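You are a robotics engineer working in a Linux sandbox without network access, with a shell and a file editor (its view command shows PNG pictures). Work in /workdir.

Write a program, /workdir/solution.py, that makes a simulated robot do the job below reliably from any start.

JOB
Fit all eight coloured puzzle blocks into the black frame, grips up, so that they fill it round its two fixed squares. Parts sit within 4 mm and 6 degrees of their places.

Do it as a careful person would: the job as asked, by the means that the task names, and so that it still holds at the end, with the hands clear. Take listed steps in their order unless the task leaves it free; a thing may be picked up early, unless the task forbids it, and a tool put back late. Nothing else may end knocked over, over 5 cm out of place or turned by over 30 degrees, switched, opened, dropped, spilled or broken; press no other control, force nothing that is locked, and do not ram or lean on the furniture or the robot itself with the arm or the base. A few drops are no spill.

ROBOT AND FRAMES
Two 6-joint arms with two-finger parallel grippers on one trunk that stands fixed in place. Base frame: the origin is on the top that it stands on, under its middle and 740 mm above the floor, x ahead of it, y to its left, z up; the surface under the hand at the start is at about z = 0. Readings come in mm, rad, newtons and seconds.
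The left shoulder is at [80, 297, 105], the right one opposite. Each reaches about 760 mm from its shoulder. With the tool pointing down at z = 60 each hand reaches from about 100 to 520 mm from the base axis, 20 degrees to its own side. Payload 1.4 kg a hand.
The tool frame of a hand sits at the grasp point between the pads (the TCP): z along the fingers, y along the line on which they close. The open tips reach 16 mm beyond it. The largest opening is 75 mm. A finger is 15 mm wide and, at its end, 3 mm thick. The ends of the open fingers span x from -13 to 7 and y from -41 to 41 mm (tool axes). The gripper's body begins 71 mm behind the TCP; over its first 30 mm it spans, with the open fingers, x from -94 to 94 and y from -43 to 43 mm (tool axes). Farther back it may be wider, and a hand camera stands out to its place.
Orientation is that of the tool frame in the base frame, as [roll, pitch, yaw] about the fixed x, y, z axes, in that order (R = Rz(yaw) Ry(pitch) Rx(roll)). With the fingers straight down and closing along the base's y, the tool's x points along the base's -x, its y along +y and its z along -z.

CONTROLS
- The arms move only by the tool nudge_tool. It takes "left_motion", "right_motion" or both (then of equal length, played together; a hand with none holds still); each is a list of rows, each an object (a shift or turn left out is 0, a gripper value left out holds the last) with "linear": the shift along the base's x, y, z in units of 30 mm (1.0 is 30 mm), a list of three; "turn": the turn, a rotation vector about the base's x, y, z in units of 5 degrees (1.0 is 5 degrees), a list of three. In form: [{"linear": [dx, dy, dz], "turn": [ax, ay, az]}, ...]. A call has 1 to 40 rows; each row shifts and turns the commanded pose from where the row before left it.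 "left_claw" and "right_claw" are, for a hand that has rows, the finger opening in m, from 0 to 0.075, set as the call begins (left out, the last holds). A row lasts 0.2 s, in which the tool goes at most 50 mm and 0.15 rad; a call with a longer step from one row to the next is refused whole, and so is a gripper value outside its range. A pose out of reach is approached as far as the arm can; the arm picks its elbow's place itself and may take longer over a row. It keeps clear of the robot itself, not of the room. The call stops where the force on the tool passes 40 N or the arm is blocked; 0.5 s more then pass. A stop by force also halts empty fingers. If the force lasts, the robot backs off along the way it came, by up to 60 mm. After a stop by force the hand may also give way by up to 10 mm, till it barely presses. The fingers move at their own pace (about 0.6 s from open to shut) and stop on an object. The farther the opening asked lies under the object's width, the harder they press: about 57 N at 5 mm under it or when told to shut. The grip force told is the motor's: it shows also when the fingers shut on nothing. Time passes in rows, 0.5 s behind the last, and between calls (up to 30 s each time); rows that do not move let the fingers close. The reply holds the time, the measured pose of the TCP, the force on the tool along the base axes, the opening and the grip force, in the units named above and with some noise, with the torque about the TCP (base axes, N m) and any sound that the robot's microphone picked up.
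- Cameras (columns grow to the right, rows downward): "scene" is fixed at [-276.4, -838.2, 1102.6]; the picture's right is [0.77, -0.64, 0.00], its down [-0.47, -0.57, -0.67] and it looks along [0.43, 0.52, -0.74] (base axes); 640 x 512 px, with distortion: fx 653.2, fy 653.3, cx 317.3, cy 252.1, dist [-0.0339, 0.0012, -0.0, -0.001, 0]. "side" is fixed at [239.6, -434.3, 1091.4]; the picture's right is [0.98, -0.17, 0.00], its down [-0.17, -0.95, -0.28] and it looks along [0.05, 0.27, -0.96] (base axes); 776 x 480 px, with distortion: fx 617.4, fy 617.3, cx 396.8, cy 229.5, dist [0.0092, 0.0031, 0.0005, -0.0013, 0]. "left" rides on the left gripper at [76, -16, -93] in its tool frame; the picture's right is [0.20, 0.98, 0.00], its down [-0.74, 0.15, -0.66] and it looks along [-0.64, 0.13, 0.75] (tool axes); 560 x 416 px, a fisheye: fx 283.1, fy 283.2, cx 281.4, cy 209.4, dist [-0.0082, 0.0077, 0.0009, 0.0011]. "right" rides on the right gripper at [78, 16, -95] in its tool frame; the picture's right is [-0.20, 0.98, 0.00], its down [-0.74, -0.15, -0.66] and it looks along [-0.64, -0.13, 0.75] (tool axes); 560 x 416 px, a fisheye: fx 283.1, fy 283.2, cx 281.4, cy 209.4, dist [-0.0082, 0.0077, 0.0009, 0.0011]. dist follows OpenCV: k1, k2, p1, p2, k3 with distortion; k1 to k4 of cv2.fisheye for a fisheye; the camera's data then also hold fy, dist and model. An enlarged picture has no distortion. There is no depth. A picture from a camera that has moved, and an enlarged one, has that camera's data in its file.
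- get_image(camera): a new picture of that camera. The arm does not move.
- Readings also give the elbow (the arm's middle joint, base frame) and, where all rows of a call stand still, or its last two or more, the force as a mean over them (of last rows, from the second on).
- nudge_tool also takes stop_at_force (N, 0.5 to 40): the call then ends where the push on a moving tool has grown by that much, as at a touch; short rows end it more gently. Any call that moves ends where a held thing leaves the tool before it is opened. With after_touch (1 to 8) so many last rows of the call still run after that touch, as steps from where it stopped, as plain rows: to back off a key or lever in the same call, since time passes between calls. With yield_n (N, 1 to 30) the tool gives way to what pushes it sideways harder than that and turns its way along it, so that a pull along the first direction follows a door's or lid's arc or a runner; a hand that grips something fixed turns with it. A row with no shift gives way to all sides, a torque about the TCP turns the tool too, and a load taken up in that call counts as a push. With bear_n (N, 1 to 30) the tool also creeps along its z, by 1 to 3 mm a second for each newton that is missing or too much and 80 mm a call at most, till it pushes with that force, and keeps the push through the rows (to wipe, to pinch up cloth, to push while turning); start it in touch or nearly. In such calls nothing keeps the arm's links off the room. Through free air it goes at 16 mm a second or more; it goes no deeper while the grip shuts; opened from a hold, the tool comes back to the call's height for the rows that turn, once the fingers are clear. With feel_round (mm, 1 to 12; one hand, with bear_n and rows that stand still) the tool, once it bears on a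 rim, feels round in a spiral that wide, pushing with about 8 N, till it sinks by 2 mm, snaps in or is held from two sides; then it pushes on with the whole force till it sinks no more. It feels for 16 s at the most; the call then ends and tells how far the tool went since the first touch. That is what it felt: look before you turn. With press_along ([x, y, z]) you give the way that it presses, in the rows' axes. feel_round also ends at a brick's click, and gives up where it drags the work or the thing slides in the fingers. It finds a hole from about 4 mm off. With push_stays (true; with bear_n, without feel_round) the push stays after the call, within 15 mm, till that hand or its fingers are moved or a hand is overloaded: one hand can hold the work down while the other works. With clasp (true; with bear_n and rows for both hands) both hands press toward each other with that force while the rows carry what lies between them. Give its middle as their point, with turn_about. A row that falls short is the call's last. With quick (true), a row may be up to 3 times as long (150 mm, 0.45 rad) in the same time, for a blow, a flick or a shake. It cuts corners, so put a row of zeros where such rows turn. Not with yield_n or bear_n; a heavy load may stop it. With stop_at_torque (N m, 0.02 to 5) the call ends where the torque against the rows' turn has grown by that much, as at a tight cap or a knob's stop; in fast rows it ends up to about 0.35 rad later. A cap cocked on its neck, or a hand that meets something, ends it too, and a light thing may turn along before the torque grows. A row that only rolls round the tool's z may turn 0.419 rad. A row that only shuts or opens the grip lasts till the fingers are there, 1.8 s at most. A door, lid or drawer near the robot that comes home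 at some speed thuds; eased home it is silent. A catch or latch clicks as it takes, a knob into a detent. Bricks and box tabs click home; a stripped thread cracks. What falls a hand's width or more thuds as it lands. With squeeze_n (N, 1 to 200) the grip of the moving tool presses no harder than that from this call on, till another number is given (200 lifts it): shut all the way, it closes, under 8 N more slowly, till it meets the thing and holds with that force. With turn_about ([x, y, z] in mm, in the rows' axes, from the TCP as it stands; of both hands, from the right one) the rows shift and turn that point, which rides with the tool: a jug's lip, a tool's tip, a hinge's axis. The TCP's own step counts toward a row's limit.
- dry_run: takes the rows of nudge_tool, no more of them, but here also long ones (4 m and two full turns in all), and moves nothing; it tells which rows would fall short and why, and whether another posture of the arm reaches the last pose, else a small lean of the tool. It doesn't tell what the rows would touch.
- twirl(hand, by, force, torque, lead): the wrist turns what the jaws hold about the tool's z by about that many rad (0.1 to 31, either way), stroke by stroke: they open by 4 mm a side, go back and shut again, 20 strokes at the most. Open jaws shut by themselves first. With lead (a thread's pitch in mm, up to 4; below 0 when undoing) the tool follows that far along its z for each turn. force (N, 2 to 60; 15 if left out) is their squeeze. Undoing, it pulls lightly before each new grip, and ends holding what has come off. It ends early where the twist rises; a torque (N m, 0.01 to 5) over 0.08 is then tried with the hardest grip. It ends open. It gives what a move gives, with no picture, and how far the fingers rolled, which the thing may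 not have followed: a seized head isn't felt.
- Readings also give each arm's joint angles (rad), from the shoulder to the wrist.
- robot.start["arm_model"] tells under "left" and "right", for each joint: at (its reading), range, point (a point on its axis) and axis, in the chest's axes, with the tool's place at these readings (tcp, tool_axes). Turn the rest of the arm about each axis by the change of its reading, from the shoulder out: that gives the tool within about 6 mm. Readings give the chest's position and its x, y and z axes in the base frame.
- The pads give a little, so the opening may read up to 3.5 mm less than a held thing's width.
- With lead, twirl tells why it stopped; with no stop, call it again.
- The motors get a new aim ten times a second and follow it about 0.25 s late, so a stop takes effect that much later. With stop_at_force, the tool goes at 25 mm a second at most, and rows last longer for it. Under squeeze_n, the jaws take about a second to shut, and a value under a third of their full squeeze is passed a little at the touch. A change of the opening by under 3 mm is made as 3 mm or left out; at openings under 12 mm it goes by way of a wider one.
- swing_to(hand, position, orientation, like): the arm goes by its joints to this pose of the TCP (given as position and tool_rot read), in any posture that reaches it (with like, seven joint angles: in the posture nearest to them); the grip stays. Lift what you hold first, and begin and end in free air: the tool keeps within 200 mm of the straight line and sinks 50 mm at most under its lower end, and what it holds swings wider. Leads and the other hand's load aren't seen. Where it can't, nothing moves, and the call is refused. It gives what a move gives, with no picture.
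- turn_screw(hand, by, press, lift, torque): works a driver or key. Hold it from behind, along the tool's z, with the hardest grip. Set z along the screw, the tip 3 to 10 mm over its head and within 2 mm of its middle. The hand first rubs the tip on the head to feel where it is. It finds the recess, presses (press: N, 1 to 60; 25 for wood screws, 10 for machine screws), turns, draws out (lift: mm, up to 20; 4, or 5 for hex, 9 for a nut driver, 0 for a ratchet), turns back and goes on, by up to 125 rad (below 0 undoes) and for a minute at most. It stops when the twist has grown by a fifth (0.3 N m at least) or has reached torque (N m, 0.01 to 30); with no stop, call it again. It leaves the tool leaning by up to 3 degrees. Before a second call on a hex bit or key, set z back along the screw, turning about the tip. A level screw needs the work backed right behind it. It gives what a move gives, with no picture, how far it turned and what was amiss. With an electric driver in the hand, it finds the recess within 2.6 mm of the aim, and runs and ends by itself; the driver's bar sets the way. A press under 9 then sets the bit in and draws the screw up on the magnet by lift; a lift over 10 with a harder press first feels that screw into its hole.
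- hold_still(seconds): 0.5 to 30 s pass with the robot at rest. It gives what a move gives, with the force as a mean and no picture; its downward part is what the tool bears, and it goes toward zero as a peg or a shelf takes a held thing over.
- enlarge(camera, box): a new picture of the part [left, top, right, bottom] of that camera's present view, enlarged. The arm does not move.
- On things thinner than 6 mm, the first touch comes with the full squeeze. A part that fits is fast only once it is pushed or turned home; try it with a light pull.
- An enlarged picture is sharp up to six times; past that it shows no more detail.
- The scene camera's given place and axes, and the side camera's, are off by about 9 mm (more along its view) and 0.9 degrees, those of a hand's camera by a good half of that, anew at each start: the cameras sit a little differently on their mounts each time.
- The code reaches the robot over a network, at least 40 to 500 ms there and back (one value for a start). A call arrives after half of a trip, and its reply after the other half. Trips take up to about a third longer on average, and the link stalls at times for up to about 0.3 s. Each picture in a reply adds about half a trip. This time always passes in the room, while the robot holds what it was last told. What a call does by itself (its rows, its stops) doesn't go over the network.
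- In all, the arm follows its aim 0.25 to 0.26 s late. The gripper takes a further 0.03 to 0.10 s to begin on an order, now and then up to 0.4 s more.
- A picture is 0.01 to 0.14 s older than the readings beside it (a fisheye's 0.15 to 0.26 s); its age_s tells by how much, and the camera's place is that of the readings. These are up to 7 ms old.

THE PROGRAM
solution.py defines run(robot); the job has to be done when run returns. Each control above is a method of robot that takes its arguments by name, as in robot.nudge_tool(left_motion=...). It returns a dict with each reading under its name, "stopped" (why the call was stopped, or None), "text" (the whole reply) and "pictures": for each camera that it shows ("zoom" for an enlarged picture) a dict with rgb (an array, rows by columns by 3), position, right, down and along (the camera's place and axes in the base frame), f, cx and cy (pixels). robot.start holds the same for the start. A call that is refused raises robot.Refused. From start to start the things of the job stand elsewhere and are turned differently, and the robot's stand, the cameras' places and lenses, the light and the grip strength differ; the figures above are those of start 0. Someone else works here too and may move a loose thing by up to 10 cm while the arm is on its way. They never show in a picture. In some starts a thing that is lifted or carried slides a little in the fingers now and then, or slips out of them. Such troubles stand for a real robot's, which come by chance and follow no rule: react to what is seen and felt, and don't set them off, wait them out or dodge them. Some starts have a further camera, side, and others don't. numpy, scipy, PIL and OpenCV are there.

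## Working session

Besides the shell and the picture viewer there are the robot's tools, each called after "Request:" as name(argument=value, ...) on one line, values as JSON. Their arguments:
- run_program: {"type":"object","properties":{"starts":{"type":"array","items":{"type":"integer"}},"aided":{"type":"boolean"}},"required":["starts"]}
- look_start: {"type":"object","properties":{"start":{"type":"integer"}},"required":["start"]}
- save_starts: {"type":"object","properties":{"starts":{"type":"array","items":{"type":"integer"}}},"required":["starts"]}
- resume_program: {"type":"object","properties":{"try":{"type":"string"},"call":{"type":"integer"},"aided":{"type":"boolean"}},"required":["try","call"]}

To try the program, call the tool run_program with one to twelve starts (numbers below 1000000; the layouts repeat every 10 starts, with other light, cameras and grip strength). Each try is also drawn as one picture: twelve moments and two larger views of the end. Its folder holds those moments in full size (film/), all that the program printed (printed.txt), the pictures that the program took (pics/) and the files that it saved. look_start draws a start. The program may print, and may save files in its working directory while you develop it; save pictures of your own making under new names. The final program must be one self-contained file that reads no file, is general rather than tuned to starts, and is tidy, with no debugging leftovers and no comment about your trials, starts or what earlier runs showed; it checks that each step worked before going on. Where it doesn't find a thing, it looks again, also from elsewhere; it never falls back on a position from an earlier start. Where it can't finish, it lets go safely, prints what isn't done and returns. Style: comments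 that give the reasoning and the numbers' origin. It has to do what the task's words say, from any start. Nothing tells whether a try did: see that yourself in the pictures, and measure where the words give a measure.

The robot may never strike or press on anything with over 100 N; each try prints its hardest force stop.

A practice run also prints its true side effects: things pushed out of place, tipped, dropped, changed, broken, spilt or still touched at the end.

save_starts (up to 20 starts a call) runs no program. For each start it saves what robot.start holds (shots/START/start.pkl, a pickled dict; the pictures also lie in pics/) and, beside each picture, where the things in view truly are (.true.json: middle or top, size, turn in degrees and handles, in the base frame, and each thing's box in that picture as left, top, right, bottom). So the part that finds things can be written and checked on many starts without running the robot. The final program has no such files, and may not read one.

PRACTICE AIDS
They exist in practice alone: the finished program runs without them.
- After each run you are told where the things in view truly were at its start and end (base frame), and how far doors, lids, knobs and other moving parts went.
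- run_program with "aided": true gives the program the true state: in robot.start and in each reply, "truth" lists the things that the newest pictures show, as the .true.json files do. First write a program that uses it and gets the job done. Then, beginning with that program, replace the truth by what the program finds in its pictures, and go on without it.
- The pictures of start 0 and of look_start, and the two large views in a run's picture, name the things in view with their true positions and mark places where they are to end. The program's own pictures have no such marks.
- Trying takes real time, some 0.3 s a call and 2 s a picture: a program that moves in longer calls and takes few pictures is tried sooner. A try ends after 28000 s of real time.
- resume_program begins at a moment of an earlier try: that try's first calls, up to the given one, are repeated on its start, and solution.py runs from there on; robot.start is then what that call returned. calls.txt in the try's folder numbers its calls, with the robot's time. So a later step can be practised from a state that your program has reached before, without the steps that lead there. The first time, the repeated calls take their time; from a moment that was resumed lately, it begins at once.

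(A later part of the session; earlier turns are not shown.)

```bash
cd /workdir && cat src/a_geom.py src/b_view.py
```

```text
import itertools

import cv2
import numpy as np
from scipy.optimize import least_squares
from scipy.spatial import cKDTree
from scipy.spatial.transform import Rotation

# ---------------------------------------------------------------- the parts (mm)
CELL, COLUMNS, ROWS = 20.0, 7, 6
GAP = 0.41
FOOT, THICK, TOP, CHAMFER, GRIP, TALL = 1.3, 10.6, 11.25, 0.45, 6.3, 27.45
WALL, RIM, BEVEL = 9.95, 11.05, 1.35
BOARD_Z, FLOOR_Z = 8.0, 13.0
SHAPES = {
    "red": [(0, 0), (-1, 0), (1, 0), (2, 0), (0, 1)],
    "orange": [(0, 0), (-1, 0), (1, 0), (-1, 1), (1, 1)],
    "yellow": [(0, 0), (0, 1), (-1, -1), (0, -1), (1, -1)],
    "green": [(0, 0), (-1, 0), (1, 0), (1, 1), (-1, -1)],
    "teal": [(0, 0), (1, 0), (2, 0), (0, -1), (-1, -1)],
    "blue": [(0, 0), (-1, 0), (1, 0), (0, -1), (1, -1)],
    "purple": [(0, 0), (0, 1), (0, -1), (-1, -1), (-2, -1)],
    "white": [(0, 0), (1, 0), (-1, 0), (-2, 0), (1, -1)],
}
HUES = {"red": 2, "orange": 23, "yellow": 48, "green": 108, "teal": 175, "blue": 212, "purple": 268}
UP = np.array([0.0, 0.0, 1.0])


# ---------------------------------------------------------------- rigid poses (4 x 4)
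def pose(shift=(0, 0, 0), turn=(0, 0, 0)):
    """A pose from a shift and a rotation vector."""
    T = np.eye(4)
    T[:3, :3] = cv2.Rodrigues(np.array(turn, float))[0]
    T[:3, 3] = shift
    return T


def inverse(T):
    out = np.eye(4)
    out[:3, :3] = T[:3, :3].T
    out[:3, 3] = -T[:3, :3].T @ T[:3, 3]
    return out


def moved(T, points):
    return np.asarray(points) @ T[:3, :3].T + T[:3, 3]


def turn_of(T):
    return Rotation.from_matrix(T[:3, :3]).as_rotvec()


def six(T):
    return np.r_[T[:3, 3], turn_of(T)]


def yaw_of(T):
    return np.arctan2(T[1, 0] - T[0, 1], T[0, 0] + T[1, 1])


def tilt_of(T):
    return np.arccos(np.clip(T[2, 2], -1, 1))


def unit(v):
    return v / (np.linalg.norm(v, axis=-1, keepdims=True) + 1e-12)


# ---------------------------------------------------------------- solid models
def rectangle(x, y, half_x, half_y):
    return np.array([[x - half_x, y - half_y], [x + half_x, y - half_y],
                     [x + half_x, y + half_y], [x - half_x, y + half_y]])


def outline(cells, inset):
    """The corners of a block's outline, anticlockwise, so far inside its cells."""
    after = {}
    for x, y in cells:
        for dx, dy in ((0, -1), (1, 0), (0, 1), (-1, 0)):
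            if (x + dx, y + dy) not in cells:
                after[2 * x + dx + dy, 2 * y + dy - dx] = (2 * x + dx - dy, 2 * y + dy + dx)
    ring = [min(after)]
    while after[ring[-1]] != ring[0]:
        ring.append(after[ring[-1]])
    ring = np.array(ring, float)
    way = np.sign(np.roll(ring, -1, 0) - ring)
    inward = np.c_[-way[:, 1], way[:, 0]]
    corners = ring * CELL / 2 + inset * (inward + np.roll(inward, 1, 0))
    return corners[(way != np.roll(way, 1, 0)).any(1)]


def ring_edges(corners, z, face=1, spare=1.5):
    """Samples round a level ring: point, direction and the normals of the two faces that meet there.

    face is -1 for a ring under its side; spare is left free at each corner."""
    out = []
    for corner, side in zip(corners, np.roll(corners, -1, 0) - corners):
        length, way = np.linalg.norm(side), np.r_[unit(side), 0]
        out += [(np.r_[corner, z] + s * way, way, face * UP, np.cross(way, UP))
                for s in np.linspace(spare, length - spare, 7 * round(length / CELL))]
    return out


def post_edges(corners, low, high):
    """The same for the upright edges at a ring's corners."""
    normals = np.cross(np.c_[unit(np.roll(corners, -1, 0) - corners), np.zeros(len(corners))], UP)
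    return [((*corner, z), UP, normals[i], normals[i - 1])
            for i, corner in enumerate(corners) for z in np.linspace(low, high, 6)[1:-1]]


class Solid:
    """Edge samples to fit a part by, and boxes that tell what it hides."""

    def __init__(self, name, edges, boxes):
        self.name = name
        self.points, self.ways, self.first, self.second = np.array(edges, float).transpose(1, 0, 2)
        self.boxes = np.array(boxes, float)
        self.corners = np.array([list(itertools.product(*box.T)) for box in self.boxes])

    def crossed(self, points, eye):
        """Whether each line of sight meets the solid before its point, and whether behind it."""
        step = eye - points
        step = 1 / np.where(np.abs(step) < 1e-9, 1e-9, step)
        enter, leave = -np.inf, np.inf
        for k in range(3):
            a, b = ((self.boxes[:, side, k, None] - points[:, k]) * step[:, k] for side in (0, 1))
            enter, leave = np.maximum(enter, np.minimum(a, b)), np.minimum(leave, np.maximum(a, b))
        met = leave > enter
        return (met & (leave > 0) & (enter < 1)).any(0), (met & (leave <= 0)).any(0)


def block_solid(name):
    """A block; its origin is under the middle of its grip."""
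    cells = SHAPES[name]
    spans = [(a, b) for a in cells for b in cells if a != b and a[0] <= b[0] and a[1] <= b[1]
             and all((x, y) in cells for x in range(a[0], b[0] + 1) for y in range(a[1], b[1] + 1))]
    spans = [(a, b) for a, b in spans
             if not any((c, d) != (a, b) and min(*np.subtract(a, c), *np.subtract(d, b)) >= 0 for c, d in spans)]
    body, grip = outline(cells, GAP), rectangle(0, 0, GRIP, GRIP)
    edges = ring_edges(body, FOOT, -1) + post_edges(body, FOOT, THICK)
    edges += ring_edges(grip, TOP) + ring_edges(grip, TALL) + post_edges(grip, TOP, TALL)
    boxes = [[(-GRIP, -GRIP, TOP), (GRIP, GRIP, TALL)]]
    for inset, top in ((GAP, THICK), (GAP + CHAMFER, TOP)):
        half = CELL / 2 - inset
        edges += ring_edges(outline(cells, inset), top)
        boxes += [[(*(CELL * np.array(a) - half), FOOT), (*(CELL * np.array(b) + half), top)] for a, b in spans]
    return Solid(name, edges, boxes)


def cell_centre(cell):
    return CELL * (np.array(cell, float) - [(COLUMNS - 1) / 2, (ROWS - 1) / 2])


def frame_solid(fixed):
    """The frame with the given fixed squares; its origin is in the middle of its floor."""
    x, y = COLUMNS * CELL / 2 + GAP, ROWS * CELL / 2 + GAP
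    X, Y, half = x + WALL, y + WALL, CELL / 2 - GAP
    inner, outer, side = rectangle(0, 0, x, y)[::-1], rectangle(0, 0, X, Y), RIM - BEVEL
    edges = ring_edges(inner, 0, -1) + ring_edges(inner, side)
    edges += ring_edges(rectangle(0, 0, x + BEVEL, y + BEVEL)[::-1], RIM)
    # The outer edges are left out near the corners, where the board's black stops touch them.
    edges += ring_edges(outer, 0, -1, spare=22) + ring_edges(outer, RIM, spare=22)
    boxes = []
    for inset, top in ((0, side), (BEVEL, RIM)):
        boxes += [[(-X, -Y, 0), (-x - inset, Y, top)], [(x + inset, -Y, 0), (X, Y, top)],
                  [(-X, -Y, 0), (X, -y - inset, top)], [(-X, y + inset, 0), (X, Y, top)]]
        for centre in map(cell_centre, fixed):
            boxes.append([(*(centre - half + inset), 0), (*(centre + half - inset), top)])
            edges += ring_edges(rectangle(*centre, half - inset, half - inset), top)
    for centre in map(cell_centre, fixed):
        edges += ring_edges(rectangle(*centre, half, half), 0, -1) + post_edges(rectangle(*centre, half, half), 0, side)
    return Solid("frame", edges, boxes)


BLOCKS = {name: block_solid(name) for name in SHAPES}


# ---------------------------------------------------------------- pictures
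class View:
    """A picture with its lens model and the camera's pose as the robot gives it."""

    def __init__(self, picture):
        self.rgb = picture["rgb"].astype(np.float32)
        self.size = np.array(self.rgb.shape[1::-1])
        self.focal = np.array([picture["f"], picture.get("fy", picture["f"])])
        self.centre = np.array([picture["cx"], picture["cy"]])
        self.fisheye = picture.get("model") == "fisheye"
        self.dist = np.array(picture.get("dist", np.zeros(4)))
        self.pose = pose(picture["position"])
        axes = np.array([picture["right"], picture["down"], picture["along"]]).T
        self.pose[:3, :3] = Rotation.from_matrix(axes).as_matrix()
        self.masked = np.zeros(self.rgb.shape[:2], np.uint8)  # pixels that show the hand or nothing
        self.maps = {}

    def bend(self, square):
        k = self.dist
        return 1 + square * (k[0] + square * (k[1] + self.fisheye * square * (k[2] + square * k[3])))

    def project(self, points):
        """Pixels of points given in the camera's frame."""
        if self.fisheye:
            radius = np.hypot(points[..., :1], points[..., 1:2]) + 1e-9
            flat = points[..., :2] * np.arctan2(radius, points[..., 2:]) / radius
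        else:
            flat = np.clip(points[..., :2] / np.maximum(points[..., 2:], 1e-3), -3, 3)
        return flat * self.bend((flat ** 2).sum(-1, keepdims=True)) * self.focal + self.centre

    def rays(self, pixels):
        flat = bent = (np.asarray(pixels, float) - self.centre) / self.focal
        for _ in range(4):
            flat = bent / self.bend((flat ** 2).sum(-1, keepdims=True))
        if not self.fisheye:
            return unit(np.concatenate([flat, np.ones_like(flat[..., :1])], -1))
        angle = np.linalg.norm(flat, axis=-1, keepdims=True)
        return np.concatenate([unit(flat) * np.sin(angle), np.cos(angle)], -1)

    def on_level(self, pixels, z):
        """Where the pixels' lines of sight meet the height z, in the base frame."""
        rays = self.rays(pixels) @ self.pose[:3, :3].T
        return self.pose[:3, 3] + rays * (z - self.pose[2, 3]) / np.minimum(rays[..., 2:], -1e-3)

    def shows(self, pixels, margin=0):
        inside = ((pixels >= margin) & (pixels <= self.size - 1 - margin)).all(-1)
        x, y = np.moveaxis(np.clip(pixels, 0, self.size - 1).round().astype(int), -1, 0)
        return inside & (self.masked[y, x] == 0)

    def likeness(self, name):
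        """For each pixel, from 0 to 1, how much it looks like the named part."""
        if not self.maps:
            smooth = cv2.GaussianBlur(self.rgb, (0, 0), 0.7)
            hue, saturation, value = cv2.split(cv2.cvtColor(smooth / 255, cv2.COLOR_RGB2HSV))
            plain = (saturation < 0.35) & (value > 0.22) & (self.masked == 0)
            level = np.median(value[plain]) if plain.any() else 0.5
            self.maps = {"hue": hue, "value": value / level, "saturation": saturation,
                         "vivid": ramp(saturation, 0.3, 0.55) * ramp(saturation * value / level, 0.08, 0.2)}
        if name not in self.maps:
            value, vivid = self.maps["value"], self.maps["vivid"]
            if name == "frame":
                found = ramp(value, 0.7, 0.45) * (1 - vivid)
            elif name == "white":
                found = np.log(value * (1 - self.maps["saturation"]) + 0.2)
            else:
                def away(hue):
                    return np.abs((self.maps["hue"] - hue + 180) % 360 - 180)
                rival = np.min([away(hue) for other, hue in HUES.items() if other != name], 0)
                found = vivid * ramp(rival - away(HUES[name]), -4, 4) * ramp(away(HUES[name]), 35, 25)
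            self.maps[name] = found.astype(np.float32)
        return self.maps[name]


def ramp(x, zero, one):
    return np.clip((x - zero) / (one - zero), 0, 1)


def sample(image, pixels):
    return cv2.remap(image, np.float32(pixels), None, cv2.INTER_LINEAR, borderMode=cv2.BORDER_REPLICATE)


# ---------------------------------------------------------------- fitting solids to edges
# The least and the most by which a pose is taken to be off once its outline fits (mm, rad).
SCATTER = [0.7, 0.7, 0.4, 0.004, 0.004, 0.01], [2, 2, 2, 0.025, 0.025, 0.025]


class Body:
    """A solid at a pose, with the spread (shift and turn along its own axes) that the pose may be off."""

    def __init__(self, solid, at, spread=None, held=False):
        self.solid, self.at, self.expected, self.spread = solid, at.copy(), at.copy(), spread
        self.held = held  # a held body moves with the camera
        self.seen = self.matched = self.score = 0

    @property
    def support(self):
        return self.matched / max(self.seen, 1)


def visible_edges(view, camera, body, bodies, margin):
    """A body's edge samples that the picture shows: indices, pixels, outward normals, and which are outline."""
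    solid, T = body.solid, inverse(camera) @ body.at
    lifted = solid.points + 0.03 * (solid.first + solid.second)
    hidden, backed = solid.crossed(lifted, inverse(T)[:3, 3])
    index = np.flatnonzero(~hidden & view.shows(view.project(moved(T, solid.points)), margin))
    for other in bodies:
        if other is not body and len(index):
            back = inverse(other.at)
            index = index[~other.solid.crossed(moved(back @ body.at, lifted[index]), moved(back, camera[:3, 3]))[0]]
    points = solid.points[index]
    pixels = view.project(moved(T, points))
    along = unit(view.project(moved(T, points + 0.1 * solid.ways[index])) - pixels)
    normals = along[:, ::-1] * [1, -1]
    away = solid.second[index] + np.where(backed[index, None], -1, 1) * solid.first[index]
    normals *= np.sign(((view.project(moved(T, points + 0.1 * away)) - pixels) * normals).sum(1, keepdims=True))
    return index, pixels, normals, ~backed[index]


def steps_across(image, pixels, normals, reach):
    """How much the image falls outward across each edge sample, at offsets half a pixel apart."""
    offsets = np.arange(-reach - 1.25, reach + 1.3, 0.5)
    line = pixels[:, None] + normals[:, None] * offsets[:, None]
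    beside = (normals[:, ::-1] * [1.2, -1.2])[:, None]
    profile = (sample(image, line - beside) + sample(image, line) + sample(image, line + beside)) / 3
    return offsets[:-3] + 0.75, profile[:, :-3] - profile[:, 3:]


def nearest_peaks(offsets, steps, expected, width):
    """The clearest step near each expected offset: where it is, and how strong."""
    peaks = steps[:, 1:-1] * ((steps[:, 1:-1] >= steps[:, 2:]) & (steps[:, 1:-1] > steps[:, :-2]))
    apart = np.abs(offsets[1:-1] - np.reshape(expected, (-1, 1))) / width
    peaks = peaks * (apart <= 1)
    best, rows = (peaks * np.exp(-apart ** 2)).argmax(1), np.arange(len(steps))
    before, top, after = (steps[rows, best + k] for k in range(3))
    shift = np.clip(0.25 * (before - after) / np.minimum(before - 2 * top + after, -1e-9), -0.5, 0.5)
    return offsets[best + 1] + shift, peaks[rows, best]


def pixel_slopes(view, T, points, normals):
    """How far edge samples move across themselves in the picture, with their body's pose and with the camera's."""
    seen = moved(T, points)
    slope = np.array([((view.project(seen + 0.01 * axis) - view.project(seen)) * normals).sum(1)
                      for axis in np.eye(3)]).T * 100
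    own = slope @ T[:3, :3]
    return np.c_[own, np.cross(points, own), -slope, -np.cross(seen, slope)]


def consensus(offsets, steps, slopes):
    """The offsets at which one change of pose puts most edge samples on a step.

    Left to itself, a fit settles on whichever of several parallel edges lies nearest, so many fits
    are run side by side from scattered poses. The slopes are scaled to the pose's spread."""
    table = np.array([nearest_peaks(offsets, steps, offset, 8) for offset in offsets[::2]])
    changes = np.random.default_rng(0).normal(size=(150, 6)) * np.linspace(0, 1.5, 150)[:, None]
    for scale in (5, 3, 2, 1.4, 1, 1):
        expected = changes @ slopes.T
        rows = np.clip(np.rint(expected - offsets[0]), 0, len(table) - 1).astype(int)
        found, strength = np.moveaxis(table[rows, :, np.arange(len(slopes))], -1, 0)
        weight = np.sqrt(ramp(strength, 4, 60)) / (1 + ((found - expected) / scale) ** 2)
        normal = (slopes.T * weight[:, None]) @ slopes + np.eye(6) * scale ** 2
        changes = np.linalg.solve(normal, ((weight * found) @ slopes)[..., None])[..., 0]
    return expected[np.argmax(weight.sum(1) - 0.5 * (changes ** 2).sum(1))]


def match_edges(view, camera, bodies, reach, coarse):
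    """Pairs each body's visible edge samples with places in the picture, up to `reach` pixels off.

    Coarse matching follows only the outline in the part's own colour, which nothing else is mistaken
    for. Fine matching takes every edge, save those that have another too close beside them."""
    edges = [visible_edges(view, camera, body, bodies, 3) for body in bodies]
    all_pixels, all_normals = (np.concatenate([e[k] for e in edges]) for k in (1, 2))
    # The upper edge of a block's chamfer is faint: it gives way to the lower one where they merge.
    faint = [body.solid.points[edge[0], 2] == TOP for body, edge in zip(bodies, edges)]
    tree, all_faint = cKDTree(all_pixels), np.concatenate(faint)
    matches = []
    for body, (index, pixels, normals, rim), own_faint in zip(bodies, edges, faint):
        keep = body.solid.points[index, 2] == THICK if body.solid.name == "white" else rim
        if len(index) and not coarse:
            near = np.minimum(tree.query(pixels, 8, distance_upper_bound=8)[1], len(all_pixels) - 1)
            apart = all_pixels[near] - pixels[:, None]
            across = np.abs((apart * normals[:, None]).sum(2))
            rival = (np.abs((all_normals[near] * normals[:, None]).sum(2)) > 0.9) & (all_faint[near] <= own_faint[:, None])
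            keep = ~(rival & (across > 0.3) & (across < 3) & (np.linalg.norm(apart, axis=2) < 8)).any(1)
        index, pixels, normals = index[keep], pixels[keep], normals[keep]
        offset = weight = np.zeros(0)
        if len(index) and coarse:
            offsets, steps = steps_across(view.likeness(body.solid.name), pixels, normals, reach)
            offset, strength = nearest_peaks(offsets, np.maximum(steps, 0), 0, reach)
            weight = ramp(strength, 0.08, 0.3)
        elif len(index):
            offsets, steps = steps_across(view.rgb, pixels, normals, reach)
            steps, expected = np.linalg.norm(steps, axis=2), 0
            if reach > 3:
                spread = np.clip(0 if body.spread is None else body.spread, *SCATTER)
                slopes = pixel_slopes(view, inverse(camera) @ body.at, body.solid.points[index], normals)
                expected = consensus(offsets, steps, slopes[:, :6] * spread)
            offset, strength = nearest_peaks(offsets, steps, expected, min(reach, 3))
            weight = ramp(strength, 4, 25)
        matches.append((index, pixels + normals * offset[:, None], normals, weight))
    return matches


def refine(view, bodies, reaches, camera=None, camera_spread=None, coarse=False):
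    """Moves the bodies that have a spread, and the camera if it has one, till the edges fit. Returns the camera."""
    camera = expected = view.pose if camera is None else camera
    size = 6 * len(bodies) + 6
    for reach in reaches:
        matches = match_edges(view, camera, bodies, reach, coarse)
        for round_ in range(3):
            scale = 0.3 * reach / (1 + round_ * (0.5 if coarse else 0.2 * reach))
            normal, pull = np.zeros((size, size)), np.zeros(size)
            for k, (body, (index, found, normals, weight)) in enumerate(zip(bodies, matches)):
                T, points = inverse(camera) @ body.at, body.solid.points[index]
                miss = ((found - view.project(moved(T, points))) * normals).sum(1)
                J = pixel_slopes(view, T, points, normals)
                J[:, 6:] *= not body.held
                # Neighbouring samples err alike, so each counts as if it were a pixel or more off.
                w = weight / (1 + (miss / scale) ** 2) / max(1, scale) ** 2
                rows = np.r_[6 * k:6 * k + 6, size - 6:size]
                normal[np.ix_(rows, rows)] += J.T @ (J * w[:, None])
                pull[rows] += J.T @ (w * miss)
                body.seen, body.matched = len(index), int(((np.abs(miss) < 1) & (weight > 0.1)).sum())
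            priors = [(b.spread, inverse(b.expected) @ b.at) for b in bodies] + [(camera_spread, inverse(expected) @ camera)]
            for k, (spread, off) in enumerate(priors):
                rows = np.arange(6 * k, 6 * k + 6)
                stiffness = 1e12 if spread is None else 1 / np.square(spread)
                normal[rows, rows] += stiffness
                pull[rows] -= stiffness * six(off)
            steps = np.linalg.solve(normal, pull).reshape(-1, 6)
            ride = camera @ pose(steps[-1, :3], steps[-1, 3:]) @ inverse(camera)
            camera = camera @ pose(steps[-1, :3], steps[-1, 3:])
            for body, step in zip(bodies, steps):
                body.at = body.at @ pose(step[:3], step[3:])
                if body.held:
                    body.at, body.expected = ride @ body.at, ride @ body.expected
    return camera
```

```bash
cd /workdir && cat src/c_find.py src/e_eye.py src/f_plan.py debug.py build.sh tools.py dev.py
```

```text
# ---------------------------------------------------------------- finding a part anywhere in a picture
PIXEL, TILE = 2.0, 200  # mm: the grain of the view from above, and the tiles it is searched in


def from_above(view, name, centre, half, z):
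    """The likeness map as seen from above on the height z, and where the picture covers it."""
    steps = np.arange(-half, half + 1) * PIXEL
    x, y = np.meshgrid(centre[0] + steps, centre[1] + steps)
    pixels = view.project(moved(inverse(view.pose), np.dstack([x, y, np.full_like(x, z)])))
    seen, likeness = view.shows(pixels), sample(view.likeness(name), pixels)
    if name == "white":
        # White is as light as the table: what marks it is a light strip narrower than 30 mm.
        disc = cv2.getStructuringElement(cv2.MORPH_ELLIPSE, (15, 15))
        likeness = ramp(cv2.morphologyEx(likeness, cv2.MORPH_TOPHAT, disc), 0.03, 0.25)
    return likeness, seen


def stencil(solid, yaw, slant, half, level):
    """Weights that give 1 for the solid's silhouette on a clear ground and 0 for any even ground."""
    corners = moved(pose(turn=yaw * UP), solid.corners)
    if solid.name == "white":
        corners = corners[:, 1::2]  # only its top faces are light
    flat = (corners[..., :2] + (corners[..., 2:] - level) * slant) / PIXEL + half
    inside = np.zeros((2 * half + 1,) * 2, np.uint8)
    for box in flat:
        cv2.fillConvexPoly(inside, cv2.convexHull(np.int32(box * 16)), 1, shift=4)
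    ring = cv2.dilate(inside, np.ones((7, 7), np.uint8)) - inside
    return np.float32(inside / inside.sum() - ring / ring.sum())


def guesses(view, solid, centre, radius, z):
    """Flat poses on the height z that the picture suggests for a solid, the best first."""
    reach = round((np.abs(solid.boxes).max() * 1.42 + 20) / PIXEL)
    half, eye, found = round(TILE / 2 / PIXEL), view.pose[:3, 3], []
    count = int(np.ceil(2 * radius / TILE))
    for tile in itertools.product((np.arange(count) - (count - 1) / 2) * TILE, repeat=2):
        middle = centre[:2] + np.array(tile)
        likeness, seen = from_above(view, solid.name, middle, half + reach, z + THICK)
        slant = (middle - eye[:2]) / (eye[2] - z)
        if (likeness * seen).sum() * PIXEL ** 2 < CELL ** 2:
            continue
        likeness[~seen] = 0.25
        slant /= max(1, np.linalg.norm(slant) / 2)
        for yaw in np.radians(np.arange(0, 180, 6) if solid.name == "frame" else np.arange(0, 360, 12)):
            scores = cv2.matchTemplate(likeness, stencil(solid, yaw, slant, reach, THICK), cv2.TM_CCORR)
            _, score, _, spot = cv2.minMaxLoc(scores)
            found.append((score, yaw, middle + (np.array(spot) - half) * PIXEL))
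    kept = []
    for score, yaw, place in sorted(found, key=lambda guess: -guess[0]):
        if score > 0.3 and all(np.linalg.norm(place - p) > 15 or np.cos(yaw - a) < 0.9 for _, a, p in kept):
            kept.append((score, yaw, place))
    return [(score, pose([*place, z], yaw * UP)) for score, yaw, place in kept]


def reaches_for(view, point, distance):
    """For something up to a distance off at a point: the search lengths in pixels, coarse and fine."""
    per_mm = view.focal[0] / np.linalg.norm(point - view.pose[:3, 3])
    coarse = [round(distance * per_mm * 0.7 ** k) + 2 for k in range(9) if distance * 0.7 ** k > 1.8]
    return coarse, [round(4 * per_mm) + 1, 3, 2, 2]


def fit(view, solid, at, spread=(20, 20, 6, 0.15, 0.15, 0.3), distance=10):
    """Fits one solid. Left out, the spread is that of a flat guess, which may turn out to lie tilted."""
    body = Body(solid, at, spread)
    coarse, fine = reaches_for(view, at[:3, 3], distance)
    refine(view, [body], coarse, coarse=True)
    refine(view, [body], fine)
    # Folds and shadows offer edges anywhere, so the outline has to be of the right colour as well.
    coloured = match_edges(view, view.pose, [body], fine[0] // 3 + 1, coarse=True)[0][3]
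    body.score = min(body.support, coloured.sum() / max(len(coloured), 20))
    return body


def search(view, solid, centre, radius):
    """The best fit of a solid within a radius of a place, or None."""
    best = None
    for _, at in guesses(view, solid, centre, radius, FLOOR_Z if solid.name == "frame" else BOARD_Z)[:5]:
        body = fit(view, solid, at)
        if best is None or body.score > best.score:
            best = body
        if best.score > 0.8:
            break
    return best


# ---------------------------------------------------------------- the hand's camera
TIP_X, TIP_Y, TIP_Z = 5.5, 1.5, 16.0  # a fingertip's corner nearest the camera; y from the pad outward
# Cuts through a finger, as the camera shows it: z, x of its back, y of its inner and outer face.
FINGER = [(16, -5.5, 0, 2.8), (0, -20, 0, 5.3), (-13, -30, 0.7, 7.4), (-33, -45, 2, 15.8),
          (-54, -60, 3.5, 24.5), (-66, -66, 4, 24.5)]
LENS_RIM = 0.97  # rad off its axis, the fisheye's picture turns black


class Eye:
    """The camera on a hand. Its pictures come placed by the arm's reading, with the hand masked out."""

    def __init__(self, robot, arm):
        self.robot, self.arm = robot, arm
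        self.lens = View(robot.start["pictures"][arm.side])
        self.mount = inverse(arm.tool) @ self.lens.pose

    def look(self, points=None, margin=8):
        """The whole picture, or an enlarged one of the given points."""
        camera = self.arm.tool @ self.mount
        if points is None:
            view = View(self.robot.get_image(camera=self.arm.side)["pictures"][self.arm.side])
            pixels = np.moveaxis(np.indices(view.size), 0, -1).transpose(1, 0, 2)
            view.masked[np.linalg.norm((pixels - view.centre) / view.focal, axis=2) > LENS_RIM] = 1
        else:
            pixels = self.lens.project(moved(inverse(camera), np.reshape(points, (-1, 3))))
            low = np.clip(pixels.min(0) - margin, 0, self.lens.size - 60)
            high = np.clip(pixels.max(0) + margin, low + 60, self.lens.size)
            box = [int(x) for x in (*low, *high)]
            view = View(self.robot.enlarge(camera=self.arm.side, box=box)["pictures"]["zoom"])
        view.pose = camera
        self.mask(view)
        return view

    def mask(self, view):
        half, spare, pieces = self.arm.opening / 2, 0.9, []
        for side in (-1, 1):
            cuts = [[(x, side * (half + y), z + spare) for x in (back - spare, TIP_X + spare)
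                     for y in (inner - spare, outer + spare)] for z, back, inner, outer in FINGER]
            pieces += [a + b for a, b in zip(cuts, cuts[1:])]
        pieces += [list(itertools.product((-60, 9), (y, y + 10), (-61, -110))) for y in range(-60, 60, 10)]
        for piece in pieces:
            points = moved(inverse(self.mount), piece)
            points[:, 2] = np.maximum(points[:, 2], 8)
            cv2.fillConvexPoly(view.masked, cv2.convexHull(np.int32(view.project(points) * 4)), 1, shift=2)

    def calibrate(self):
        """Shifts the camera's mount till the fingertips are where it sees them. Needs a light ground."""
        half = self.arm.opening / 2 + TIP_Y
        view = self.look(moved(self.arm.tool, list(itertools.product([TIP_X], (-half - 22, half + 22), (-15, 45)))))
        grain = 0.1
        y, z = np.meshgrid(np.arange(-half - 20, half + 20, grain), np.arange(45, -8, -grain))
        pixels = view.project(moved(inverse(self.mount), np.dstack([np.full_like(y, TIP_X), y, z])))
        light = sample(cv2.GaussianBlur(view.rgb.max(2), (0, 0), 0.6), pixels)
        labels = cv2.connectedComponents(np.uint8(light < np.mean(np.percentile(light, [2, 60]))))[1]
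        seen = []
        for label in set(labels[-1]) - {0, *labels[0], *labels[:, 0], *labels[:, -1]}:
            rows, columns = np.nonzero(labels == label)
            depth = (rows - rows.min()) * grain
            if depth.max() > 5 and np.ptp(columns[depth < 4]) * grain < 9:  # as slim as a fingertip
                column = round(columns[depth < 1.5].mean())
                seen.append((column, pixels[rows.min(), column]))
        if len(seen) != 2:
            return False
        seen = np.array([pixel for _, pixel in sorted(seen, key=lambda tip: tip[0])])
        tips = np.array([[TIP_X, -half, TIP_Z], [TIP_X, half, TIP_Z]])
        fit = least_squares(lambda shift: (view.project(moved(inverse(self.mount), tips - shift)) - seen).ravel(),
                            np.zeros(3))
        if np.abs(fit.fun).max() > 2.5 or np.linalg.norm(fit.x) > 25:
            return False
        self.mount = pose(fit.x) @ self.mount
        return True


# ---------------------------------------------------------------- the puzzle
def turned(cells, quarters):
    for _ in range(quarters % 4):
        cells = [(-y, x) for x, y in cells]
    return cells


def exact_cover(free, names):
    """For each block its grip's cell, quarter turns and cells, so that together they fill the free cells."""
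    if not names:
        return None if free else {}
    first = min(free)
    for name, quarters in itertools.product(names, range(4)):
        shape = turned(SHAPES[name], quarters)
        x, y = np.subtract(first, min(shape))
        cells = {(x + dx, y + dy) for dx, dy in shape}
        rest = exact_cover(free - cells, [n for n in names if n != name]) if cells <= free else None
        if rest is not None:
            return {name: ((x, y), quarters, cells), **rest}
    return None


class Puzzle:
    """The places of the blocks in the frame, and the room that is left between them."""

    def __init__(self, fixed, cover):
        self.solid = frame_solid(fixed)
        self.places = {name: pose([*cell_centre(cell), 0], quarters * np.pi / 2 * UP)
                       for name, (cell, quarters, _) in cover.items()}
        self.middles = {name: cell_centre(list(cells)).mean(0) for name, (_, _, cells) in cover.items()}
        owners = {cell: name for name, (_, _, cells) in cover.items() for cell in cells}
        # One row for each end of each cell side on a block's outline: the block, its neighbour, where, which way.
        self.joins = [(name, owners.get((x + dx, y + dy)), cell_centre((x + dx / 2 + end * dy, y + dy / 2 + end * dx)), (dx, dy))
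                      for (x, y), name in owners.items() for dx, dy in ((1, 0), (0, 1), (-1, 0), (0, -1))
                      for end in (-0.47, 0.47) if owners.get((x + dx, y + dy)) != name]

    def offset(self, name, at):
        """How far a block is from its place: x and y of its middle, and its turn."""
        shift, middle = at @ inverse(self.places[name]), np.r_[self.middles[name], 0]
        return np.r_[(moved(shift, middle) - middle)[:2], yaw_of(shift)]

    def shifted(self, name, offset, z):
        middle = np.r_[self.middles[name], 0]
        return pose(middle + [*offset[:2], z], offset[2] * UP) @ pose(-middle) @ self.places[name]

    def gaps(self, offsets):
        """The gap in mm at each join, for the given offsets of all blocks."""
        def shift(name, point):
            if name is None:
                return np.zeros(2)
            (x, y), offset = point - self.middles[name], offsets[name]
            return offset[:2] + offset[2] * np.array([-y, x])
        return np.array([2 * GAP + (shift(other, point) - shift(name, point)) @ way
                         for name, other, point, way in self.joins])

    def best_offset(self, name, placed):
        """The offset that leaves the most room for this block and for those still to come."""
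        known = {other: self.offset(other, at) for other, at in placed.items() if other != name}
        free = [other for other in self.places if other not in known]
        scale = np.tile([1, 1, 1 / 30], len(free))

        def gaps(x):
            return self.gaps({**known, **dict(zip(free, (x * scale).reshape(-1, 3)))})
        base = gaps(0 * scale)
        slopes = np.array([gaps(x) - base for x in np.eye(len(scale))]).T
        x = least_squares(lambda x: np.exp(np.minimum(-(base + slopes @ x) / 0.8, 20)), 0 * scale).x
        return (x * scale).reshape(-1, 3)[free.index(name)]

    def room(self, name, at, placed):
        """The narrowest gap between a block and the frame or the placed blocks."""
        offsets = {other: np.zeros(3) for other in self.places}
        offsets.update({other: self.offset(other, T) for other, T in {**placed, name: at}.items()})
        counts = [own == name and (other is None or other in placed) for own, other, _, _ in self.joins]
        return self.gaps(offsets)[counts].min(initial=2 * GAP)


# ---------------------------------------------------------------- holding a block
PAD = np.array([-1.0, 0.0, 9.5])  # the middle of the pads' last 13 mm, in the tool's frame


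def pointing(place, heading, lean):
    """A tool pose with the fingers down, leaning toward the heading; the camera trails them."""
    return pose(place, heading * UP) @ pose(turn=(0, np.pi - lean, 0))


def hold_pose(heading, lean):
    """The tool's pose in the frame of a block whose grip it holds, the tips 3.5 mm over the block's body."""
    height = THICK + 3.5 + 6.5 * (np.cos(lean) + np.sin(abs(lean)))
    return pointing(height * UP, heading, lean) @ pose(-PAD)


import pickle, traceback, os, time
np.set_printoptions(precision=2,suppress=True,linewidth=190)
LOG=[]; NV=[0]
def overlay(view,bodies,camera=None,z=1.0,gamma=.7):
    camera=view.pose if camera is None else camera
    im=cv2.resize((255*(view.rgb/255)**gamma).astype(np.uint8),None,fx=z,fy=z,interpolation=cv2.INTER_CUBIC)
    m=cv2.resize(view.masked,im.shape[1::-1],interpolation=cv2.INTER_NEAREST)
    cv2.drawContours(im,cv2.findContours(m,cv2.RETR_LIST,cv2.CHAIN_APPROX_NONE)[0],-1,(0,255,255),1)
    for b in bodies:
        i,px,n,rim=visible_edges(view,camera,b,bodies,0)
        for u,r in zip(px,rim): cv2.circle(im,tuple(int(round(x)) for x in (u+.5)*z-.5),1,(255,0,255) if r else (255,255,0),-1)
    return im
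def note(*w):
    if len(w)>1 and isinstance(w[1],View):
        tag,v,B,cam=w; NV[0]+=1; os.makedirs('ov',exist_ok=True)
        cv2.imwrite(f'ov/{NV[0]:03d}.jpg',overlay(v,B,cam)[...,::-1])
        d={k:x for k,x in v.__dict__.items() if k!='maps'}; d['rgb']=cv2.imencode('.png',v.rgb.astype(np.uint8))[1]; d['masked']=cv2.imencode('.png',v.masked)[1]
        pickle.dump((tag,d,[(b.solid.name,b.at,b.expected,b.held,b.seen,b.matched) for b in B],cam),open(f'ov/{NV[0]:03d}.pkl','wb'))
        print(f'   [{NV[0]}]',tag,' '.join(f'{b.solid.name[:3]} {b.support:.2f}/{b.seen}' for b in B))
    else: print(*[f'{x:.2f}' if isinstance(x,float) else x for x in w],f'#{len(LOG)}')
class Logged:
    def __init__(s,robot): s.r=robot; s.start=robot.start; s.Refused=robot.Refused; s.n=0
    def __getattr__(s,n):
        def f(**kw):
            r=getattr(s.r,n)(**kw); s.n+=1
            LOG.append((n,kw,{k:v for k,v in r.items() if k not in('pictures','text')}))
            if r.get('stopped'): print('STOPPED',s.n,r['stopped'])
            if 'sound' in r['text'].lower() or 'heard' in r['text'].lower(): print('SOUND',s.n,[l for l in r['text'].splitlines() if 'sound' in l.lower() or 'heard' in l.lower()])
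            odd=[l[:250] for l in r['text'].splitlines() if not l.startswith(('left_','right','chest','t:','stopped'))]
            if odd and n in('nudge_tool','swing_to'): print('TEXT',s.n,odd)
            return r
        return f
_run=run
def run(robot):
    try: _run(Logged(robot))
    except Exception: traceback.print_exc(file=__import__('sys').stdout)
    finally: pickle.dump(LOG,open('log.pkl','wb'))
cd /workdir; cat src/[a-y]_*.py debug.py > solution.py
import pickle, json, numpy as np, cv2
def load(n): return pickle.load(open(f'/workdir/shots/{n}/start.pkl','rb'))
def truth(n):
    import glob
    out={}
    for f in glob.glob(f'/workdir/shots/{n}/pics/*.true.json'):
        for t in json.load(open(f))['things']:
            out[(t['name'],tuple(t['centre']))]=t
    return list(out.values())
def sheet(ims, cols, name, w=None):
    H=max(i.shape[0] for i in ims); W=max(i.shape[1] for i in ims)
    rows=(len(ims)+cols-1)//cols
    o=np.zeros((rows*H,cols*W,3),np.uint8)
    for k,i in enumerate(ims):
        r,c=divmod(k,cols); o[r*H:r*H+i.shape[0],c*W:c*W+i.shape[1]]=i
    if w: o=cv2.resize(o,(w,int(o.shape[0]*w/o.shape[1])),interpolation=cv2.INTER_AREA)
    cv2.imwrite(name,o[...,::-1])
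import os
os.environ['OMP_NUM_THREADS']=os.environ['OPENBLAS_NUM_THREADS']='1'
import glob, time
from tools import *
for _f in sorted(glob.glob('/workdir/src/[a-y]_*.py')): exec(compile(open(_f).read(),_f,'exec'))
np.set_printoptions(precision=3,suppress=True,linewidth=170)
def overlay(view,bodies,camera=None,z=1.5,gamma=.7):
    camera=view.pose if camera is None else camera
    im=cv2.resize((255*(view.rgb/255)**gamma).astype(np.uint8),None,fx=z,fy=z,interpolation=cv2.INTER_CUBIC)
    m=cv2.resize(view.masked,im.shape[1::-1],interpolation=cv2.INTER_NEAREST)
    cv2.drawContours(im,cv2.findContours(m,cv2.RETR_LIST,cv2.CHAIN_APPROX_NONE)[0],-1,(0,255,255),1)
    for b in bodies:
        i,px,n,rim=visible_edges(view,camera,b,bodies,0)
        for u,r in zip(px,rim): cv2.circle(im,tuple(int(round(x)) for x in (u+.5)*z-.5),1,(255,0,255) if r else (255,255,0),-1)
    return im
def ov(run,n):
    f=glob.glob(f'/workdir/runs/{run:03d}_*/ov/{n:03d}.pkl')[0]; tag,d,B,cam=pickle.load(open(f,'rb'))
    v=View.__new__(View); v.__dict__.update(d); v.maps={}; v.rgb=cv2.imdecode(d['rgb'],-1).astype(np.float32); v.masked=cv2.imdecode(d['masked'],-1)
    return tag,v,B,cam
def fixed_of(run):
    import re
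    t=open(glob.glob(f'/workdir/runs/{run:03d}_*/printed.txt')[0]).read(); m=re.findall(r'squares (\[.*?\])',t); return eval(m[-1]) if m else []
def bodies_of(run,B): return [Body(BLOCKS[n] if n!='frame' else frame_solid(fixed_of(run)),at,None,h) for n,at,ex,h,s,m in B]
def show(run,ns,z=1.5,cols=2,name='view/s.png'):
    ims=[]
    for n in ns:
        tag,v,B,cam=ov(run,n); ims.append(overlay(v,bodies_of(run,B),cam,z))
    sheet(ims,cols,name)
```

```bash
cd /workdir && ls runs | tail -5; ls runs/013_start4; grep -n "Setback\|BLOCK\|rough\|^take\|at grip\|gripped\|DONE" runs/013_start4/printed.txt | cut -c1-220 | tail -70
```

```text
010_start1
011_start1
012_start1
013_start1
013_start4
calls.txt
film
film.png
log.pkl
ov
pics
printed.txt
solution.py
207:take 7 [0.79 2.64 0.81 0.01 0.32 0.32] #174
212:at grip [ 0.24  0.37 -0.38  1.34 -0.44 -0.2 ] #177
213:gripped 11.80 #178
243:BLOCK white [ 436.44 -422.98    4.01    0.22   -0.02   -1.04] (np.float64(0.0), array([-0.48,  0.62,  1.41,  1.08,  1.36,  0.57])) #203
246:take 35 [3.21 2.86 1.64 0.31 0.21 0.19] #205
249:take 7 [2.09 1.27 0.74 0.08 0.23 0.04] #208
257:at grip [-0.28  0.23 -0.39 -0.73 -0.18 -0.07] #214
258:gripped 11.80 #215
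307:BLOCK green [378.1   -3.06   3.65   0.01   0.05   0.26] (np.float64(0.0), array([ 0.82,  0.82,  1.03,  1.32,  1.53, -1.02])) #251
310:take 35 [0.47 1.23 3.89 0.21 0.12 0.37] #253
313:take 7 [2.19 2.58 2.1  0.14 0.3  0.47] #256
320:at grip [-0.22 -0.11  0.45  0.94  0.72 -0.04] #261
321:gripped 12.20 #262
350:BLOCK yellow [ 547.33 -121.14   -1.08   -0.11    0.22    0.42] False #286
351:rough [ -6.39   0.    30.28   0.   143.26   0.  ] 36.00 [ 0.37  0.84  1.03  0.88  1.6  -0.07] #286
354:take 35 [6.37 1.68 3.51 0.28 1.07 0.25] #288
357:take 7 [5.45 1.59 1.13 0.21 0.91 0.1 ] #291
370:at grip [ 0.61  0.14  0.31  0.54 -0.25 -0.33] #303
371:gripped 12.20 #304
390:BLOCK yellow [351.76 -34.69   5.97   0.02   0.05   0.73] (np.float64(0.0), array([ 0.83,  0.55,  1.47,  1.15,  1.53, -1.48])) #321
393:take 35 [4.21 1.81 3.83 0.14 0.33 0.07] #323
396:take 7 [3.25 1.34 1.3  0.14 0.21 0.43] #326
406:at grip [-0.31 -0.33 -0.89  0.42  1.5  -0.01] #334
407:gripped 11.80 #335
441:BLOCK blue [ 592.49 -447.89    0.75    0.04    0.03   -0.13] False #362
442:rough [ -5.88   0.    30.58   0.   147.24   0.  ] 32.00 [-0.3   0.84  1.05  0.73  1.46 -0.12] #362
445:take 35 [5.23 3.97 2.79 0.13 0.57 0.05] #364
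448:take 7 [3.08 2.54 0.86 0.03 0.5  0.06] #367
459:at grip [-0.24  0.06 -0.43  1.05  0.12 -0.57] #376
460:gripped 11.80 #377
475:BLOCK blue [ 484.17 -404.75    2.37    0.03    0.04   -0.31] (np.float64(0.0), array([-0.35,  0.74,  1.19,  1.26,  1.55,  1.52])) #391
478:take 35 [3.02 3.06 6.1  0.33 0.01 0.99] #393
481:take 7 [2.17 0.7  2.61 0.54 0.09 0.  ] #396
491:at grip [ 0.11  0.25 -0.3  -0.01 -0.7   0.17] #404
492:gripped 11.80 #405
542:BLOCK teal [ 722.86 -357.82   -2.57   -0.04    0.06   -2.86] False #450
543:rough [   8.1    -0.     28.28 -160.95    0.     78.5 ] 52.00 [-0.17  1.16  0.63  0.52  1.2  -0.26] #450
546:take 35 [12.79  4.65  1.63  0.29  1.31  0.8 ] #452
549:take 7 [9.2  3.25 2.93 0.12 0.88 0.13] #455
552:take 7 [9.07 5.15 3.   1.16 0.65 0.74] #458
555:take 7 [9.52 4.93 3.41 1.17 0.62 0.78] #461
558:take 7 [8.62 4.02 4.44 1.1  0.13 0.29] #464
561:take 7 [7.96 3.13 5.14 0.88 0.22 0.13] #467
562:Setback with the teal block: the hand does not get over its grip
570:BLOCK teal [ 723.4  -356.45   -2.56   -0.04    0.06   -2.86] False #476
571:rough [   8.1    -0.     28.28 -160.95    0.     78.5 ] 52.00 [-0.17  1.16  0.63  0.53  1.2  -0.26] #476
574:take 35 [13.04  6.35  2.6   0.32  1.27  0.61] #479
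577:take 7 [9.26 4.13 2.94 0.19 1.12 0.09] #483
580:take 7 [8.5  5.73 4.88 1.34 0.23 0.68] #486
583:take 7 [6.36 3.96 7.67 1.42 0.03 0.46] #489
590:at grip [-2.81 -2.95  5.4   0.16 -1.75 -0.38] #495
591:Setback with the teal block: the fingers do not get to its grip
599:BLOCK teal [ 723.65 -357.82   -2.68   -0.04    0.06   -2.86] False #506
600:rough [   8.1    -0.     28.28 -160.95    0.     78.5 ] 52.00 [-0.17  1.17  0.62  0.53  1.2  -0.26] #506
603:take 35 [14.51  7.49  2.4   0.45  1.52  0.69] #508
606:take 7 [10.1   3.18  2.03  0.32  0.94  0.29] #511
609:take 7 [9.63 2.76 2.66 0.35 0.79 0.24] #514
612:take 7 [9.11 2.17 3.26 0.32 0.72 0.3 ] #517
615:take 7 [7.7  2.1  5.26 0.56 0.16 0.04] #520
618:take 7 [8.26 2.39 4.47 0.65 0.11 0.02] #523
619:Setback with the teal block: the hand does not get over its grip
627:BLOCK teal [ 723.72 -358.08   -2.7    -0.04    0.06   -2.86] False #533
628:rough [   8.1    -0.     28.28 -160.95    0.     78.5 ] 52.00 [-0.17  1.17  0.62  0.53  1.2  -0.26] #533
631:take 35 [12.25  4.32  2.    0.57  1.27  0.6 ] #535
634:take 7 [9.33 4.02 2.62 0.33 0.67 0.16] #538
637:take 7 [8.03 3.19 5.17 0.82 0.04 0.57] #541
640:take 7 [6.54 1.87 6.87 0.63 0.73 0.09] #544
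653:at grip [ 1.53 -1.28  2.56  0.54 -1.78 -0.87] #556
654:gripped 12.20 #557
673:DONE 7 #568
```

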